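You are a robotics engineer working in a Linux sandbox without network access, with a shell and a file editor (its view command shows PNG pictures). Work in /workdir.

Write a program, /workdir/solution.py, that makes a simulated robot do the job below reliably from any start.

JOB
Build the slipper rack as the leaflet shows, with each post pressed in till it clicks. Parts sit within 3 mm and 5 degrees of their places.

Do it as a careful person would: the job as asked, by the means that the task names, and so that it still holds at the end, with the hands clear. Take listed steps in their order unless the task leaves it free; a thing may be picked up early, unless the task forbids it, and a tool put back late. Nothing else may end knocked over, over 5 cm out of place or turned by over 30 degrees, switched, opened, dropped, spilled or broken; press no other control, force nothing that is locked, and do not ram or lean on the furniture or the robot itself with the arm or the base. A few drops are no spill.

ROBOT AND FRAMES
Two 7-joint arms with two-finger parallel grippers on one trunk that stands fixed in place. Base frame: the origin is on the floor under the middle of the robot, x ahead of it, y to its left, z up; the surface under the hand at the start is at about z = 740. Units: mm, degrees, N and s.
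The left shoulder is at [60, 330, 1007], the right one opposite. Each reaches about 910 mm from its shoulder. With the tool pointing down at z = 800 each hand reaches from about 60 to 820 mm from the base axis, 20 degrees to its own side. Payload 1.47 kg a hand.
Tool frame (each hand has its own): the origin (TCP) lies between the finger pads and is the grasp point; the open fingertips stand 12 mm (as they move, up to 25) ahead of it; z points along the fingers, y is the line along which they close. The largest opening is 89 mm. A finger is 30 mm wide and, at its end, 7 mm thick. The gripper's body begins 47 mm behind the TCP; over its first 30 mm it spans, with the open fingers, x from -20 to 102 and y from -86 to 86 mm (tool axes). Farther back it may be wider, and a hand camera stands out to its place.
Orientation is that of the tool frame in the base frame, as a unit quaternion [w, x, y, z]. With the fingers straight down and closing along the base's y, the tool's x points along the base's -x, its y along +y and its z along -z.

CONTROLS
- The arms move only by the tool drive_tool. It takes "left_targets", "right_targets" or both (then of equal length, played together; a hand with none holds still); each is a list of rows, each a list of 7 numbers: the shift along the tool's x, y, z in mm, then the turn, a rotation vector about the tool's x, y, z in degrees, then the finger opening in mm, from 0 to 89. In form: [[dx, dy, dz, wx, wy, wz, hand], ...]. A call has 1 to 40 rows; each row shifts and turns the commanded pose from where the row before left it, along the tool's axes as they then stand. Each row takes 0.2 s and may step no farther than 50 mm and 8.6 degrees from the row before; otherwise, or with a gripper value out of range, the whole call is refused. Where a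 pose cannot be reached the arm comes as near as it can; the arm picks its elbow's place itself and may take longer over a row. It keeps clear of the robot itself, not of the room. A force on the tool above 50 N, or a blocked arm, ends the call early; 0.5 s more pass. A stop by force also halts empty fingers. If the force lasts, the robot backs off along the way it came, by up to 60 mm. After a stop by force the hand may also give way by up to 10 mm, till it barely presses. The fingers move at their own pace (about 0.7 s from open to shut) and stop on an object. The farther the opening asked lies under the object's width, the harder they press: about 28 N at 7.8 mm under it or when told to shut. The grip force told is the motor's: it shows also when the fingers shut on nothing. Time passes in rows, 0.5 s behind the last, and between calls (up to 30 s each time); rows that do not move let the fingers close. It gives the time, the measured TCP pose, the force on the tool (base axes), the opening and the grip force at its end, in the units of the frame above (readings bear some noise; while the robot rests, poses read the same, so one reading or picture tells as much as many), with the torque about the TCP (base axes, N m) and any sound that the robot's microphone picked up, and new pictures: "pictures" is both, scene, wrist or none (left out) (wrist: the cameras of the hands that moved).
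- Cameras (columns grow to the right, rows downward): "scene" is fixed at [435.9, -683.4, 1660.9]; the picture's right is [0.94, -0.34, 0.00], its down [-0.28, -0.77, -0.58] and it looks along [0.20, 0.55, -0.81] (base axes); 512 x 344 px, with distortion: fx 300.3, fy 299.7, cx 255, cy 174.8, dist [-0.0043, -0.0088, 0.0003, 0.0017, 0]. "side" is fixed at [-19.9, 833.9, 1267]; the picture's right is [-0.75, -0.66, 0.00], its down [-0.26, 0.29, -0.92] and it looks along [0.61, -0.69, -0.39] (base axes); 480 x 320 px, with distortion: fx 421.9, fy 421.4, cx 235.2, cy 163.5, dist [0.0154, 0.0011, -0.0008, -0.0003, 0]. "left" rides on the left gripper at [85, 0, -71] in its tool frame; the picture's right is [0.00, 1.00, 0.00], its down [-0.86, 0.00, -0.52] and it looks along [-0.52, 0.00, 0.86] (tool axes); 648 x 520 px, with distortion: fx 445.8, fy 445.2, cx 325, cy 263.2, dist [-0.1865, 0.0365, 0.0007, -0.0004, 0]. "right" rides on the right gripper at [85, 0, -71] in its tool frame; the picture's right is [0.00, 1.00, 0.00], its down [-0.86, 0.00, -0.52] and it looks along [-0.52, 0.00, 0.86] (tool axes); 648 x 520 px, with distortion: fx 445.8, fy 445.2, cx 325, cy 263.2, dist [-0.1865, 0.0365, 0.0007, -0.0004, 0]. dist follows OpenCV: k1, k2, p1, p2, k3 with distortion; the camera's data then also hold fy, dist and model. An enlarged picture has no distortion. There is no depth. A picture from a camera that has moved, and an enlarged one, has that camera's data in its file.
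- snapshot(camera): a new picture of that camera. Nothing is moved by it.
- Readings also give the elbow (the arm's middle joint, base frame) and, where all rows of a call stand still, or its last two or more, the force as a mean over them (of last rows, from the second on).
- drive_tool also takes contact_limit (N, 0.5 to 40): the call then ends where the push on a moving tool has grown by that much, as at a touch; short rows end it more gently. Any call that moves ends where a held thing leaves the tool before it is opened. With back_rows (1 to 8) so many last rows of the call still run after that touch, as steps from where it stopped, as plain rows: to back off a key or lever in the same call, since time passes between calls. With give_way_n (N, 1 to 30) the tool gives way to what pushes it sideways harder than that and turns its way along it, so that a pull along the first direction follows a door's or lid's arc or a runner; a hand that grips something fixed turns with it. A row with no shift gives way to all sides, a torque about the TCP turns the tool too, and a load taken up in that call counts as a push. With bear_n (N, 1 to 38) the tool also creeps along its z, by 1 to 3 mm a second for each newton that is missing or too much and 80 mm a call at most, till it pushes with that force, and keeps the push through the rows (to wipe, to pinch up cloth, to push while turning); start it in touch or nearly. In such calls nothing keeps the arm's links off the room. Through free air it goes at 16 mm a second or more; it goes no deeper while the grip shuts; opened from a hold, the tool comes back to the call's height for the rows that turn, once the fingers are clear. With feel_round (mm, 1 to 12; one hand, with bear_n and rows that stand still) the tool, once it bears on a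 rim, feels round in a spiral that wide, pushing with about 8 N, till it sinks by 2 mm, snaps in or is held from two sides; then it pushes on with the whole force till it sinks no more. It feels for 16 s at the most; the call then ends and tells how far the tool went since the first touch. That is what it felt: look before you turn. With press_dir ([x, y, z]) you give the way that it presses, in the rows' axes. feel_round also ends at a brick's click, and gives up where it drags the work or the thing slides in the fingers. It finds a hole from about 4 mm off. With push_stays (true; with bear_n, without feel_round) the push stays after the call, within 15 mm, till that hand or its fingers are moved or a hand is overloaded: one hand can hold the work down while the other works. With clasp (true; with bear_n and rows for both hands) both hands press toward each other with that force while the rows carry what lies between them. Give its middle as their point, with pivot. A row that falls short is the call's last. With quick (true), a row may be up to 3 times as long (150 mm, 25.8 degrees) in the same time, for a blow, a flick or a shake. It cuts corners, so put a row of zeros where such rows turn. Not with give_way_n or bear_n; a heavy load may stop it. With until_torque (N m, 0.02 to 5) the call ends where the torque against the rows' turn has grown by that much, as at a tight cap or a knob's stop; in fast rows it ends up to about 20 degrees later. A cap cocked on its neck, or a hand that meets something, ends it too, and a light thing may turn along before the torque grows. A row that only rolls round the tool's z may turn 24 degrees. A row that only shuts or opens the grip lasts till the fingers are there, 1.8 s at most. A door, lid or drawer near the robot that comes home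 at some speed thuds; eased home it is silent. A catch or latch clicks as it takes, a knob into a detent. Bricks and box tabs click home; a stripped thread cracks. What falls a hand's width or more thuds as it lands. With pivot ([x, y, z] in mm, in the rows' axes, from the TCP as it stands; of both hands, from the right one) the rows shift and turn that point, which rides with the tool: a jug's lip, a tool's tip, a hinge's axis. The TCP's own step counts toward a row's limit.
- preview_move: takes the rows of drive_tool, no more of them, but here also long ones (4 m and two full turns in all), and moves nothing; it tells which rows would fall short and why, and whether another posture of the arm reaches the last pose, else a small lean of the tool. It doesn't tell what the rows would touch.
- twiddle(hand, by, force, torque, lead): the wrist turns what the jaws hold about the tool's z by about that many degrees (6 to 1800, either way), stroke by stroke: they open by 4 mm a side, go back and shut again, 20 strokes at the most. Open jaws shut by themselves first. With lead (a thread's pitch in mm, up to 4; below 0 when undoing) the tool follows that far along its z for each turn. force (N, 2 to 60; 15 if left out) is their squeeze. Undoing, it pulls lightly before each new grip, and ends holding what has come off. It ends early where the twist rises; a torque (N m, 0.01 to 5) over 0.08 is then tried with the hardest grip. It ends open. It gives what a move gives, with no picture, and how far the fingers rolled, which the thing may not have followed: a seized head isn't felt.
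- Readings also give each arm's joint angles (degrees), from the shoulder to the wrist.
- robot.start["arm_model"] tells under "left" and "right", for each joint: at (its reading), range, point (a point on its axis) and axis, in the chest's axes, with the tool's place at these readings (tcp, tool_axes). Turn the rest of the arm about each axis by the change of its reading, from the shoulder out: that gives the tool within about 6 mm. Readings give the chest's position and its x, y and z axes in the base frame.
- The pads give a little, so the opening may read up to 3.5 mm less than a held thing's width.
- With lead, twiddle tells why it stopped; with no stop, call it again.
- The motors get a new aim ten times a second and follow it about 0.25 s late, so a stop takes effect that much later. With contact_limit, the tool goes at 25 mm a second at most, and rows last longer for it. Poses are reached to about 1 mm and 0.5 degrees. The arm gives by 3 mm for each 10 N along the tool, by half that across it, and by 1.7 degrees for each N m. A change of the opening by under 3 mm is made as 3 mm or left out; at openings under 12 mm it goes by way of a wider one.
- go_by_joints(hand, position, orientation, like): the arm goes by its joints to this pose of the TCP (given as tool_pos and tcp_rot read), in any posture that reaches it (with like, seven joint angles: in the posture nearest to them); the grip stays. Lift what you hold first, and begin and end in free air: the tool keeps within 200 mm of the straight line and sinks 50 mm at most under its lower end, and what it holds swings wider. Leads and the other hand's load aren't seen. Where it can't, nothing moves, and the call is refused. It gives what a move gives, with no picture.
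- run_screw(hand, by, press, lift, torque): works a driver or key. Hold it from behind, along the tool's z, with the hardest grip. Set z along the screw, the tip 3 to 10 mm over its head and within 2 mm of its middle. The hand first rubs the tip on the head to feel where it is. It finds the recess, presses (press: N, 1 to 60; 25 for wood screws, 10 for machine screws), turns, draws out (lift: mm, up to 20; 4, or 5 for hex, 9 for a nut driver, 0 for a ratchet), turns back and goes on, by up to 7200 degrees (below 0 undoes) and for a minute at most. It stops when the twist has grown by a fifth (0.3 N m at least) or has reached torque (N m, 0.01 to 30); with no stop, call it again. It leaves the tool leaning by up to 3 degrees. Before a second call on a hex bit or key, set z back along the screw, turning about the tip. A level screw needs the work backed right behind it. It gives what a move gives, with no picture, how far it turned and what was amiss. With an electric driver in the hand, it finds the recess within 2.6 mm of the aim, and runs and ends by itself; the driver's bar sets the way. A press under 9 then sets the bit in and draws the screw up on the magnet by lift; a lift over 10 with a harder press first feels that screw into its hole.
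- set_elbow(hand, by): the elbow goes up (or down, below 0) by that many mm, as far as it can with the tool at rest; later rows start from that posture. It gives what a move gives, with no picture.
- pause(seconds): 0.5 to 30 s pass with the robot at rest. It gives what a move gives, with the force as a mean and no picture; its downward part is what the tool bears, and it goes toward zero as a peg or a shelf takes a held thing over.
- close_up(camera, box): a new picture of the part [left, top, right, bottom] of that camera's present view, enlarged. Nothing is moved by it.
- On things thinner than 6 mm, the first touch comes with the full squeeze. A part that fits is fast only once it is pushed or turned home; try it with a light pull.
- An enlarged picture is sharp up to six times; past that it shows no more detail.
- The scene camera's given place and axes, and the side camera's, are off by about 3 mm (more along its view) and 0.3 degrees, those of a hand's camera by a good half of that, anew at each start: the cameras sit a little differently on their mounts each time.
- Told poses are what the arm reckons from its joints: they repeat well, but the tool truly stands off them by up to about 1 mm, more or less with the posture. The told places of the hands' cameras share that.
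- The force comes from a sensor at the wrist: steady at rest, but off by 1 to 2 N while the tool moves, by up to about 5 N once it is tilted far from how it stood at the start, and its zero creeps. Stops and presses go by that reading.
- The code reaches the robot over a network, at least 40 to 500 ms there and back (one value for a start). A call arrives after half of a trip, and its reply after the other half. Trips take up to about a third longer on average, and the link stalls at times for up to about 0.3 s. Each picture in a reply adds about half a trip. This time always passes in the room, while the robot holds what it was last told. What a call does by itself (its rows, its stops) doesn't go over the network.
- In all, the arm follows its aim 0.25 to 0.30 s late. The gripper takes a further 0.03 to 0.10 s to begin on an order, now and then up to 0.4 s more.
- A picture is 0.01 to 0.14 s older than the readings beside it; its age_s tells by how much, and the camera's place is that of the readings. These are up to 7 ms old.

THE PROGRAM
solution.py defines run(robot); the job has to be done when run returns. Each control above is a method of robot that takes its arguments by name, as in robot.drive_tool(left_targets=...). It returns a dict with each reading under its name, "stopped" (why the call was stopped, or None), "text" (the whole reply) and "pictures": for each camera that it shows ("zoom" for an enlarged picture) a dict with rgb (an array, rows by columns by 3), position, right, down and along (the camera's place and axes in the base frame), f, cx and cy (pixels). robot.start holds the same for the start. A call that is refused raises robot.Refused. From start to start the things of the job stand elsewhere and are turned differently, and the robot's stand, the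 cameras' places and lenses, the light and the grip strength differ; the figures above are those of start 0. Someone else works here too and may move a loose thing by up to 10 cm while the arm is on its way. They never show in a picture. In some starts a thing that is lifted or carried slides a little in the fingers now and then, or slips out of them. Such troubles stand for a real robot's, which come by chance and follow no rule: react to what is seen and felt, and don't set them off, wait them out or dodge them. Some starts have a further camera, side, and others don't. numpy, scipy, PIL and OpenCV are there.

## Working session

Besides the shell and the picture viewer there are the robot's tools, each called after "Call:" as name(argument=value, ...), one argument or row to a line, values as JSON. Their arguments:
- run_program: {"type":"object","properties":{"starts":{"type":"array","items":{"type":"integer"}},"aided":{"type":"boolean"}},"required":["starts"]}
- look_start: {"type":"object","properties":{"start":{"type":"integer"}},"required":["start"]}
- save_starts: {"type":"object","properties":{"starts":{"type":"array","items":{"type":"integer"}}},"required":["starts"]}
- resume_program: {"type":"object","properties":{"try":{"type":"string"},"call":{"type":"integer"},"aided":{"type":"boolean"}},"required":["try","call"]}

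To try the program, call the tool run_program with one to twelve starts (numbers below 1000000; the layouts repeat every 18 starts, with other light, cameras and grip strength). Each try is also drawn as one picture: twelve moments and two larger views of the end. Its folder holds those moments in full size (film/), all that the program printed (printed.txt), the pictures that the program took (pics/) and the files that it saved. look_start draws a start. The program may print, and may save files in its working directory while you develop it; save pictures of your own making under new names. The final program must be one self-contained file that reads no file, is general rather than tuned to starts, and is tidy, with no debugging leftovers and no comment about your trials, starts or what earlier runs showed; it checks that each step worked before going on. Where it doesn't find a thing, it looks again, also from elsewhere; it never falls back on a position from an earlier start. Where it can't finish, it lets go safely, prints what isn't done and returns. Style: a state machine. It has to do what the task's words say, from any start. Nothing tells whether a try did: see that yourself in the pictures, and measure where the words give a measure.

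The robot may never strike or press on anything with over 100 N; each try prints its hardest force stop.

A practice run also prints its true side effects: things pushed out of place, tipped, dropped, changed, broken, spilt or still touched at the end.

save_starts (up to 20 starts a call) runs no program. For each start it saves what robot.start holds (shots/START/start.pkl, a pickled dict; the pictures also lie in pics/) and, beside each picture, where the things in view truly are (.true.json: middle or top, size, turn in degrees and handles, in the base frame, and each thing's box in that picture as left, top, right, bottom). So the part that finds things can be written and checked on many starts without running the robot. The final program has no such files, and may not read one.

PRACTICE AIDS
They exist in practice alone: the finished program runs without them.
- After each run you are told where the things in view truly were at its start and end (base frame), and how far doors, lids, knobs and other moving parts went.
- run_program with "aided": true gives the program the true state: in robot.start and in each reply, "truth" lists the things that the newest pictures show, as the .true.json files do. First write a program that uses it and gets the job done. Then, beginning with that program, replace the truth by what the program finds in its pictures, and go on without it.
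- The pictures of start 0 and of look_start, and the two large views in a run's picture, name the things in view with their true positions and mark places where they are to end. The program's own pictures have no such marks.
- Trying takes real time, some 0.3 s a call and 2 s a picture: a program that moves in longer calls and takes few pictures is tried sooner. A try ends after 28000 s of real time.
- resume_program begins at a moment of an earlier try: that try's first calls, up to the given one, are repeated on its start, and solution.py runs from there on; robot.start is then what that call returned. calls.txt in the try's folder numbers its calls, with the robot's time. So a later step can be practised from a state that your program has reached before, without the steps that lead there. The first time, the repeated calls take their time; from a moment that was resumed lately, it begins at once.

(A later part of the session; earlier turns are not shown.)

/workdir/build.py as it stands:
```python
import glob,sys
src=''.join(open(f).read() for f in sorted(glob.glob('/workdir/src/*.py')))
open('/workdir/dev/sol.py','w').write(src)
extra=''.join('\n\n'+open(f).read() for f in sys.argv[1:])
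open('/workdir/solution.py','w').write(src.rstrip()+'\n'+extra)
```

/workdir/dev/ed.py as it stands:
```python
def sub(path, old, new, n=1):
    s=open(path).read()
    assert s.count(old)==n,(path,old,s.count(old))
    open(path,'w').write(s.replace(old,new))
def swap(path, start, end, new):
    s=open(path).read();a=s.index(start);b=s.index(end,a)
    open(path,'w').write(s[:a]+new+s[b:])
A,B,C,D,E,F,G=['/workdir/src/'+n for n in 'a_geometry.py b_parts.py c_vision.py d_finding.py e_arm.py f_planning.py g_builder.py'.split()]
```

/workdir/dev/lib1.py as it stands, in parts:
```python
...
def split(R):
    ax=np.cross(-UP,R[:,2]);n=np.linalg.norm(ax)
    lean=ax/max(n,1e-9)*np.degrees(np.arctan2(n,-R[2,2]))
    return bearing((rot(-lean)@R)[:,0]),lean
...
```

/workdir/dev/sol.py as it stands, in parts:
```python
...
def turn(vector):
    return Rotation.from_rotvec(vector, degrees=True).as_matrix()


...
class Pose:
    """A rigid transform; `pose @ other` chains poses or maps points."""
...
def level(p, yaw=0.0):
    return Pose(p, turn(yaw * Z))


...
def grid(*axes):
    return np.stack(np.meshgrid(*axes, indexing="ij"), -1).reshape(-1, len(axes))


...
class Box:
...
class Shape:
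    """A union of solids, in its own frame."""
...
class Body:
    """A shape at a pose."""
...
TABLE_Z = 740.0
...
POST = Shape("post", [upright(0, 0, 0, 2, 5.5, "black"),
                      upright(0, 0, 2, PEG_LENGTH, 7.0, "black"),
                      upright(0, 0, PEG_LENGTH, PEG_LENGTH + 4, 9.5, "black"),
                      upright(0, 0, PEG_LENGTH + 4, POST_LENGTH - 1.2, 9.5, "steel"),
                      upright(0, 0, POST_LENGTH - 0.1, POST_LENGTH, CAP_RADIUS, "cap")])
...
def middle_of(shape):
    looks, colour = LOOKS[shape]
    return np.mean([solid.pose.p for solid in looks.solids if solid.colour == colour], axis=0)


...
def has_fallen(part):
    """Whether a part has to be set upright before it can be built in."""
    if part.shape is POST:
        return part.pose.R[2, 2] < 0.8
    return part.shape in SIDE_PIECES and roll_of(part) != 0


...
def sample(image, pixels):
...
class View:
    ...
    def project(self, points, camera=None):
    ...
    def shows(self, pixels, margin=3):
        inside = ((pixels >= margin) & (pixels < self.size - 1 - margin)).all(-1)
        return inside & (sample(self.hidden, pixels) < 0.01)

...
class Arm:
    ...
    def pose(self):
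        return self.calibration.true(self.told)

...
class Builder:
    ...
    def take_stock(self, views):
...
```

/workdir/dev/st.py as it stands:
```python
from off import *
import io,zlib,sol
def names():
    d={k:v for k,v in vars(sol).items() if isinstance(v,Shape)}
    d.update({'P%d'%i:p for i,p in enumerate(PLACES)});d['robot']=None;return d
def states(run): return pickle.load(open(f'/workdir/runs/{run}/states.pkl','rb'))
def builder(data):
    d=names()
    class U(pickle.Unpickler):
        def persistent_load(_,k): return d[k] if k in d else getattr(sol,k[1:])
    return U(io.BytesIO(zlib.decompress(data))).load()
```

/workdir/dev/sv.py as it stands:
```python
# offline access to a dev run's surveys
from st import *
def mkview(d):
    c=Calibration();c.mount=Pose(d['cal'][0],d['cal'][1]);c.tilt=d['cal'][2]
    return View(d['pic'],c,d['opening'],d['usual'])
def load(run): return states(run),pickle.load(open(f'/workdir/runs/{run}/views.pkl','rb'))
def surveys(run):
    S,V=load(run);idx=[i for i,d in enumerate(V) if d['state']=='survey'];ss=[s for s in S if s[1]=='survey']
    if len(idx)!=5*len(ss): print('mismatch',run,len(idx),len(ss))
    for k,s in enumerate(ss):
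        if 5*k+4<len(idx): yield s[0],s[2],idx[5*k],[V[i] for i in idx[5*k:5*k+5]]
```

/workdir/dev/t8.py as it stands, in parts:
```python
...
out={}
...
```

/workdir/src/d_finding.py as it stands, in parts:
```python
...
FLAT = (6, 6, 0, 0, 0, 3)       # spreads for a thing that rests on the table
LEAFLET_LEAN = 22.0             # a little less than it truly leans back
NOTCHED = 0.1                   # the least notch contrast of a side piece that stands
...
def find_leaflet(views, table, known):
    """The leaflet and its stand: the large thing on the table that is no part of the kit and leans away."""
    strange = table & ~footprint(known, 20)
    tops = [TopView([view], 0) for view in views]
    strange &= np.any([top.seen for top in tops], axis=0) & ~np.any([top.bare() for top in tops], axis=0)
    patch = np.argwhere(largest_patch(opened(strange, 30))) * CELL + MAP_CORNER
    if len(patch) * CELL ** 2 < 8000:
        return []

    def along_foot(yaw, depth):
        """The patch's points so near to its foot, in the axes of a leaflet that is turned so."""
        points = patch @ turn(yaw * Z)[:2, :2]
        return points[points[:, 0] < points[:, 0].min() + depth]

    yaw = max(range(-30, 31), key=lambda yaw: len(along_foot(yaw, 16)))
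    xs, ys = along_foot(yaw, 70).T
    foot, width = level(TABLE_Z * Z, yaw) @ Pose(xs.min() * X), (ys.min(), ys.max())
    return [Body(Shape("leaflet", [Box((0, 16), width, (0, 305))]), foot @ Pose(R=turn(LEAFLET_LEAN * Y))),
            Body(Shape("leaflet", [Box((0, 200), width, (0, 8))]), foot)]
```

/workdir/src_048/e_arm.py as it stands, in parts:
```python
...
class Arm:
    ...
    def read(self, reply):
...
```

View /workdir/v/a.png

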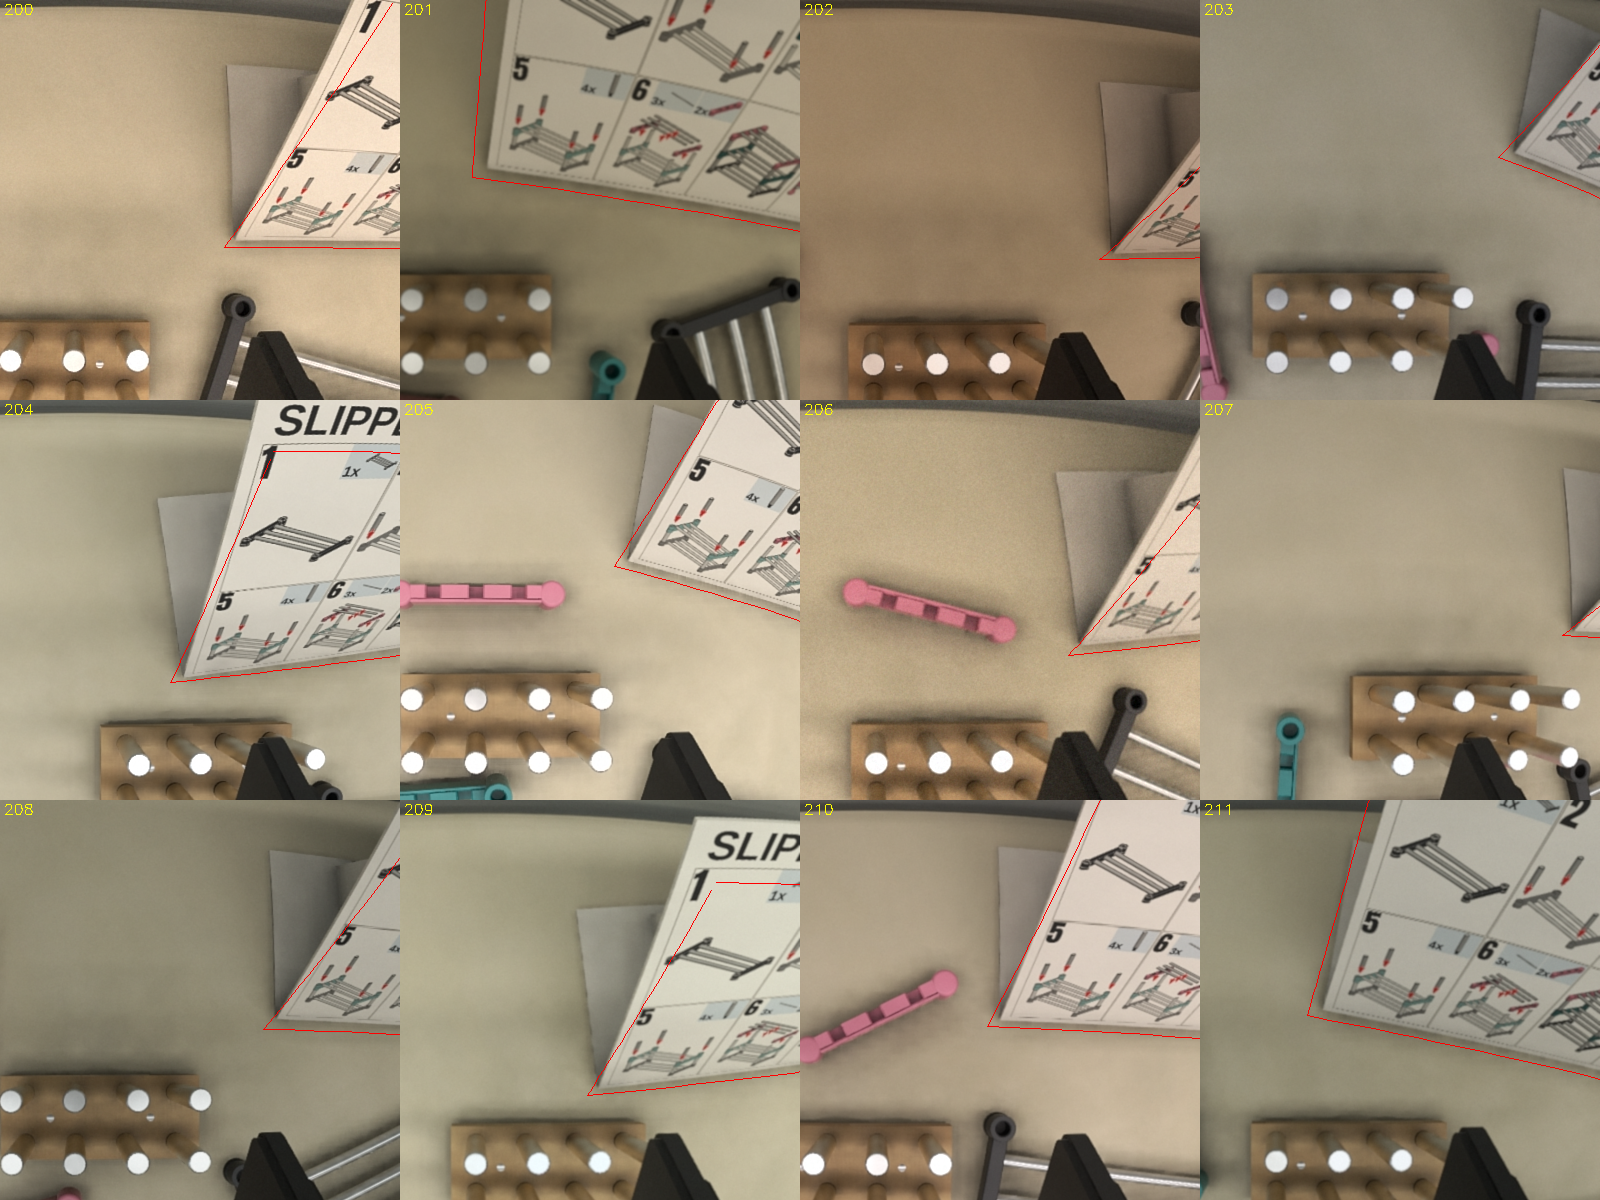

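```bash
cd /workdir/dev && cat > t35.py <<'EOF'
from sv import *
import glob,os
done=set()
for path in sorted(glob.glob('/workdir/runs/04[29]_start*/views.pkl'))+sorted(glob.glob('/workdir/runs/039_start*/views.pkl')):
    run=path.split('/')[-2];k=int(run.split('start')[1])%18
    if k in done or k%2!=int(sys.argv[1]): continue
    done.add(k)
    c,data,i,ds=next(surveys(run))
    b=builder(data);V=[mkview(d) for d in ds];b.take_stock(V)
    f=b.fixtures[3];s=f.shape.solids[0];lo,hi=s.pose.p-s.half,s.pose.p+s.half
    G=[cv2.GaussianBlur(v.image[...,1],(0,0),1.2)-cv2.GaussianBlur(v.image[...,1],(0,0),6) for v in V]
    best=[]
    for lean in range(5,50,1):
      for off in (0,4,8,12,16):
        P=f.pose@Pose((off,0,0),turn(lean*Y))@grid([0],np.arange(lo[1]+25,hi[1]-25,3),np.arange(15,200,3))
        px=[v.project(P) for v in V];ok=[v.shows(p) for v,p in zip(V,px)];val=[sample(g,p) for g,p in zip(G,px)]
        sc=n=0
        for a,c in itertools.combinations(range(5),2):
            m=ok[a]&ok[c]
            if m.sum()>200: sc+=np.corrcoef(val[a][m],val[c][m])[0,1]*m.sum();n+=m.sum()
        best.append((round(sc/max(n,1),2),lean,off))
    print(k,run,round(f.pose.yaw),max(best),flush=True)
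EOF
python t35.py 0 > /tmp/a.txt 2>&1 & sleep 4; python t35.py 1 > /tmp/b.txt 2>&1; wait; cat /tmp/a.txt /tmp/b.txt | sort -n
```

```text
0 042_start144 4 (np.float64(0.87), 33, 0)
1 042_start145 4 (np.float64(0.82), 31, 4)
2 042_start146 0 (np.float64(0.35), 29, 0)
3 042_start147 -8 (np.float64(0.88), 30, 4)
4 049_start202 1 (np.float64(0.7), 30, 8)
5 049_start203 -17 (np.float64(0.53), 33, 8)
6 049_start204 6 (np.float64(0.74), 31, 4)
7 049_start205 -13 (np.float64(0.8), 30, 4)
8 049_start206 6 (np.float64(0.83), 30, 4)
9 049_start207 -1 (np.float64(0.76), 30, 4)
10 042_start136 -2 (np.float64(0.83), 31, 4)
11 042_start137 6 (np.float64(0.69), 30, 4)
12 042_start138 -1 (np.float64(0.9), 30, 4)
13 042_start139 -10 (np.float64(0.7), 29, 8)
14 042_start140 -1 (np.float64(0.84), 32, 4)
15 042_start141 -2 (np.float64(0.88), 29, 8)
16 042_start142 1 (np.float64(0.88), 26, 8)
17 042_start143 6 (np.float64(0.84), 32, 0)
```

```bash
cd /workdir/dev && python - <<'EOF'
from ed import *
swap(D,'    foot, width = level(TABLE_Z * Z, yaw)','\n\n\n' if False else 'LEAFLET_LEAN * Y','''    block = Shape("leaflet", [Box((0, 180), (ys.min(), ys.max()), (0, 300))])
    return [Body(block, level(TABLE_Z * Z, yaw) @ Pose(xs.min() * X, turn(''')
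s=open(D).read();a=s.index('LEAFLET_LEAN * Y')
open(D,'w').write(s[:a]+'LEAFLET_LEAN * Y)))]\n\n\n')
sub(D,"LEAFLET_LEAN = 22.0 ","LEAFLET_LEAN = 24.0 ")
EOF
tail -25 ../src/d_finding.py; cat t5.py | head -60; grep -n "def route\|def travel\|def cross\|def clearance\|def look_from\|def park" -A16 ../src/e_arm.py | sed -n 1,120p
```

```text
    top = TopView([view], 14)
    parts = np.any([top.coloured(colour) for colour in ("teal", "pink", "black")], axis=0)
    return (opened(parts, 4) & footprint([body], 10) & (room_in(table) > 14)).sum() * CELL ** 2 > 60


def find_leaflet(views, table, known):
    """The leaflet and its stand: the large thing on the table that is no part of the kit and leans away."""
    strange = table & ~footprint(known, 20)
    tops = [TopView([view], 0) for view in views]
    strange &= np.any([top.seen for top in tops], axis=0) & ~np.any([top.bare() for top in tops], axis=0)
    patch = np.argwhere(largest_patch(opened(strange, 30))) * CELL + MAP_CORNER
    if len(patch) * CELL ** 2 < 8000:
        return []

    def along_foot(yaw, depth):
        """The patch's points so near to its foot, in the axes of a leaflet that is turned so."""
        points = patch @ turn(yaw * Z)[:2, :2]
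        return points[points[:, 0] < points[:, 0].min() + depth]

    yaw = max(range(-30, 31), key=lambda yaw: len(along_foot(yaw, 16)))
    xs, ys = along_foot(yaw, 70).T
    block = Shape("leaflet", [Box((0, 180), (ys.min(), ys.max()), (0, 300))])
    return [Body(block, level(TABLE_Z * Z, yaw) @ Pose(xs.min() * X, turn(LEAFLET_LEAN * Y)))]


from off import *
class Rob:
    start={s+k:v for s in('left','right') for k,v in(('_tcp_rot',[0,1,0,0]),('_tool_pos',[400,0,1100]),('_contact_force',[0,0,0]),('_gripper_width',89),('_joint angles',[0]*7))}
def world(s):
    T=truth(s);b=Builder(Rob());x0=T['rod'][0]['centre'][0];dy=round((min(r['centre'][1] for r in T['rod'])+394)/50)*50
    b.table=(MAP_X[:,None]>x0-218)&(MAP_Y[None]>dy-620)&(MAP_Y[None]<dy+680)&(MAP_X[:,None]<1090)
    t=T['base'][0];b.base=Body(BASE,level([*t['centre'][:2],740],t['yaw']))
    h=Body(HOLDER,level((x0+120,dy+345,740),90));c=Body(CRADLE,level((x0,dy-295,740)))
    b.fixtures=[h,c,Body(Shape('leaflet',[Box((0,200),(-210,210),(0,270))]),level((x0+225,dy-63,740)))]
    b.loose=[Body(S,level([*t['centre'][:2],740],t['yaw']-90)) for S,k in((TEAL,'teal'),(PINK,'pink')) for t in T[k]]+[Body(POST,h.pose@Pose(p)) for p in HOLDER_SLOTS]+[Body(ROD,c.pose@Pose(p)) for p in CRADLE_SLOTS]
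    b.calibrated=True;return b
if __name__=='__main__':
  ims=[]
  for s in map(int,sys.argv[1:] or range(18)):
    b=world(s);state=b.arrange;line='';t0=time.time();n=0
    try:
        while state!=b.inspect and n<80:
            n+=1;state=state()
            if state in (b.locate,b.find_rack):
                m=b.move;g=m.part.pose@m.grasp;goal=b.base.pose@m.goal if m.place else m.goal;r=goal@m.hold.inverse()
                line+=' %s%s%d/%d'%('' if m.place else '*',m.part.shape.name[:2],m.arm.strain(g),m.arm.strain(r))
                m.part.pose=goal
                if m.place:
                    b.loose.remove(m.part);b.built[m.place]=m.part;m.arm.told=r;plan_press(m.arm,m.part,b.bodies())
                elif m.part is b.base: pass
                state=b.choose if b.built else b.arrange
                if len(b.built)==1 and m.place:
                    im=(footprint(b.bodies(),0)*120+b.table*100).astype(np.uint8)[::-1,::-1][100:];ims.append(cv2.resize(im,None,fx=.4,fy=.4,interpolation=cv2.INTER_AREA))
    except Trouble as e: line+=' TROUBLE '+str(e)
    print(s,b.site and (b.site.p[:2],round(b.site.yaw)),'%.0fs'%(time.time()-t0),line,flush=True)
  while len(ims)%3: ims.append(ims[0]*0)
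  cv2.imwrite('v/a.png',np.vstack([np.hstack(ims[i:i+3]) for i in range(0,len(ims),3)]))
85:    def clearance(self, pose, opening, obstacles, held=None):
86-        """The least gap between the arm at a pose, with what it holds, and the table or the obstacles' points."""
87-        hand, local = hand_shape(opening), pose.inverse() @ obstacles
88-        gaps = [40.0, (pose @ hand.skin)[:, 2].min() - TABLE_Z + 5]
89-        near = local[(np.abs(local - (25, 0, -130)) < (125, 135, 195)).all(1)]
90-        if len(near):
91-            gaps.append(hand.distance(near).min())
92-        wrist = self.wrist(pose.p, pose.R[:, 2])
93-        high = obstacles[obstacles[:, 2] > min(wrist[2], self.shoulder[2]) - 100]
94-        if len(high):
95-            elbow = (wrist + self.shoulder) / 2 + 60 * Z
96-            gaps.append(Cylinder(wrist, elbow, 1).distance(high).min() - 60)
97-        if held:
98-            skin = held.skin()
99-            near = local[((local > skin.min(0) - 30) & (local < skin.max(0) + 30)).all(1)]
100-            gaps.append((pose @ skin)[:, 2].min() - TABLE_Z + 5)
101-            if len(near):
--
152:    def look_from(self, pose, bodies, opening=None):
153-        """Takes a picture from a pose, or from as far above it as the bodies demand."""
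154-        obstacles, width = skins(bodies), round(self.opening if opening is None else opening)
155-        for height in range(0, 300, 15):
156-            eye = self.within_reach(pose.shifted(height * Z))
157-            if self.clearance(eye, width, obstacles, self.held) > 4:
158-                break
159-        self.travel(eye, bodies, opening)
160-        return self.look()
161-
162-    # Moving
163-
164-    def trace(self, corners, step=32.0):
165-        """Poses along straight lines from the present pose, turning the way that keeps the wrist off its limit."""
166-        def state(pose, near):
167-            heading, lean = heading_and_lean(pose.R)
168-            twist = self.twist(pose)
--
219:    def travel(self, goal, bodies, opening=None):
220-        if self.winding > MOST_WINDING:
221-            self.park(bodies)
222-        self.grip = self.grip if opening is None else float(opening)
223-        self.cross(goal, bodies)
224-
225:    def cross(self, goal, bodies):
226-        """Goes up, across and down to the goal, as low as keeps the arm well clear of the bodies."""
227-        obstacles, width = skins(bodies), round(self.opening if self.held else max(self.opening, self.grip))
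228-
229-        def gap(poses):
230-            return min(self.clearance(pose, width, obstacles, self.held) for pose in poses)
231-
232-        start, routes = self.pose, []
233-        at_ends = min(gap([start, goal]), 10) - 1
234-        for height in max(start.p[2], goal.p[2]) + np.array([0, 25, 50, 80, 110, 150, 200, 260, 330]):
235-            up, over = (self.within_reach(pose.shifted((height - pose.p[2]) * Z)) for pose in (start, goal))
236-            poses = self.trace([up, over, goal])
237-            across = [pose for pose in poses if pose.p[2] > height - 1]
238-            routes.append((min(gap(across) - 20, gap(poses) - at_ends), poses))
239-            if routes[-1][0] >= 0:
240-                break
241-        shortfall, poses = max(routes, key=lambda route: route[0])
--
252:    def park(self, bodies):
253-        """Goes aside. The upper arm stands upright there, so it can unwind while the hand stays where it is."""
254-        goal = Pose((480, 540 * self.sign, 1060), hand_frame(25 * self.sign))
255-        if length(self.pose.p - goal.p) > 20 or self.winding > 45:
256-            self.cross(goal, bodies)
257-        if self.winding > 45:
258-            x, y, z, w = map(float, Rotation.from_matrix(goal.R).as_quat())
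259-            with contextlib.suppress(Refusal):      # the arm can work on as it is
260-                self.order(self.robot.go_by_joints, hand=self.side, position=goal.p.tolist(),
261-                           orientation=[w, x, y, z], like=PARKED_JOINTS)
262-
263-
```

```bash
cd /workdir/dev && cat > t36.py <<'EOF'
from sv import *
for run in sys.argv[1:]:
    leaf=None;last=None;out=[]
    for c,data,i,ds in surveys(run):
        b=builder(data);b.doubted=[]
        if leaf and not b.troubles: continue
        if last and c-last<60 and b.troubles>3: continue
        last=c
        if leaf: b.fixtures[2:]=leaf
        V=[mkview(d) for d in ds]
        try: b.take_stock(V)
        except Trouble as e: out.append('@%d %s'%(c,e));continue
        leaf=b.fixtures[2:]
        if b.troubles: out.append('@%d '%c+' '.join('%s%s(%d,%d)'%(x.shape.name[:2],'^' if x.shape is POST and not has_fallen(x) else '',*(x.pose@middle_of(x.shape))[:2]) for x in b.strays))
        if len(out)>9: break
    print(run[-3:],*out,flush=True)
EOF
python t36.py 049_start20{0,1,2,3,4,5} > /tmp/a.txt 2>&1 & sleep 3; python t36.py 049_start20{6,7,8,9} 049_start21{0,1} > /tmp/b.txt 2>&1; wait; cat /tmp/a.txt /tmp/b.txt
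```

```text
200 @126 po(666,6) @221 po(516,588) @514 pi(668,248)
201 @19 te(528,308) @88  @337  @411 po(576,728)
202 @76 po^(518,-130) @125 po(716,44) @144 po(716,44) @367 po(798,270) @536 pi(713,548) @560 pi(700,555)
203 @124  @152 po(1054,674) @171 po(1050,674) @236 po(1054,674) @298 po(1052,674) @367 po(1050,674) @446 
204 @73  @122 po(806,-102) @142 po(808,-98) @161 po(876,-92) @229 po(876,-92) @301 po(806,-102) @323 po(808,-98) @345 po(876,-92) @451  @523 te(468,62)
205 @81 po(550,-44) @104 po(552,-46) @141 po(544,-16) @230 po(736,380) po(550,-42) @255 po(736,386) po(552,-46) @277 po(734,382) po(548,-34) @453 te(657,557) po(748,314) po(546,-24) @477 po(744,318) po(544,-10) @593 po(748,314) po(548,-38) @613 po(744,318) po(718,374)
206 @80 po(658,-140) @102 po(658,-144) @187 po(698,122)
207 @364 po^(770,220) @505 pi(708,479) @562 ro(642,-332)
208 @77 po(728,228) @98 po(728,228) @178 po(532,8) @210 po(786,204) po(534,12) @278 po(512,432) po(532,10) @297 po(534,10) po(510,430) @318 po(534,10) po(512,432) @975 po(534,10) @997 po(412,38) @1019 po(534,12)
209 @314 po(602,238) @335 po(604,238) @483 pi(584,342) pi(625,216)
210 @142 po^(538,338) @239 te(437,333) @269 te(442,323)
211 @402 po^(428,226)
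```

```bash
cd /workdir && sed -i "s/^_P=.*/_P={'pink':0.25,'teal':0.25,'rod':0.07,'post':0.2,'base':0.1}/" dev/drop.py && rm -rf src_050 && cp -r src src_050 && python build.py dev/devlog.py dev/drop.py
```

```text
(no output)
```

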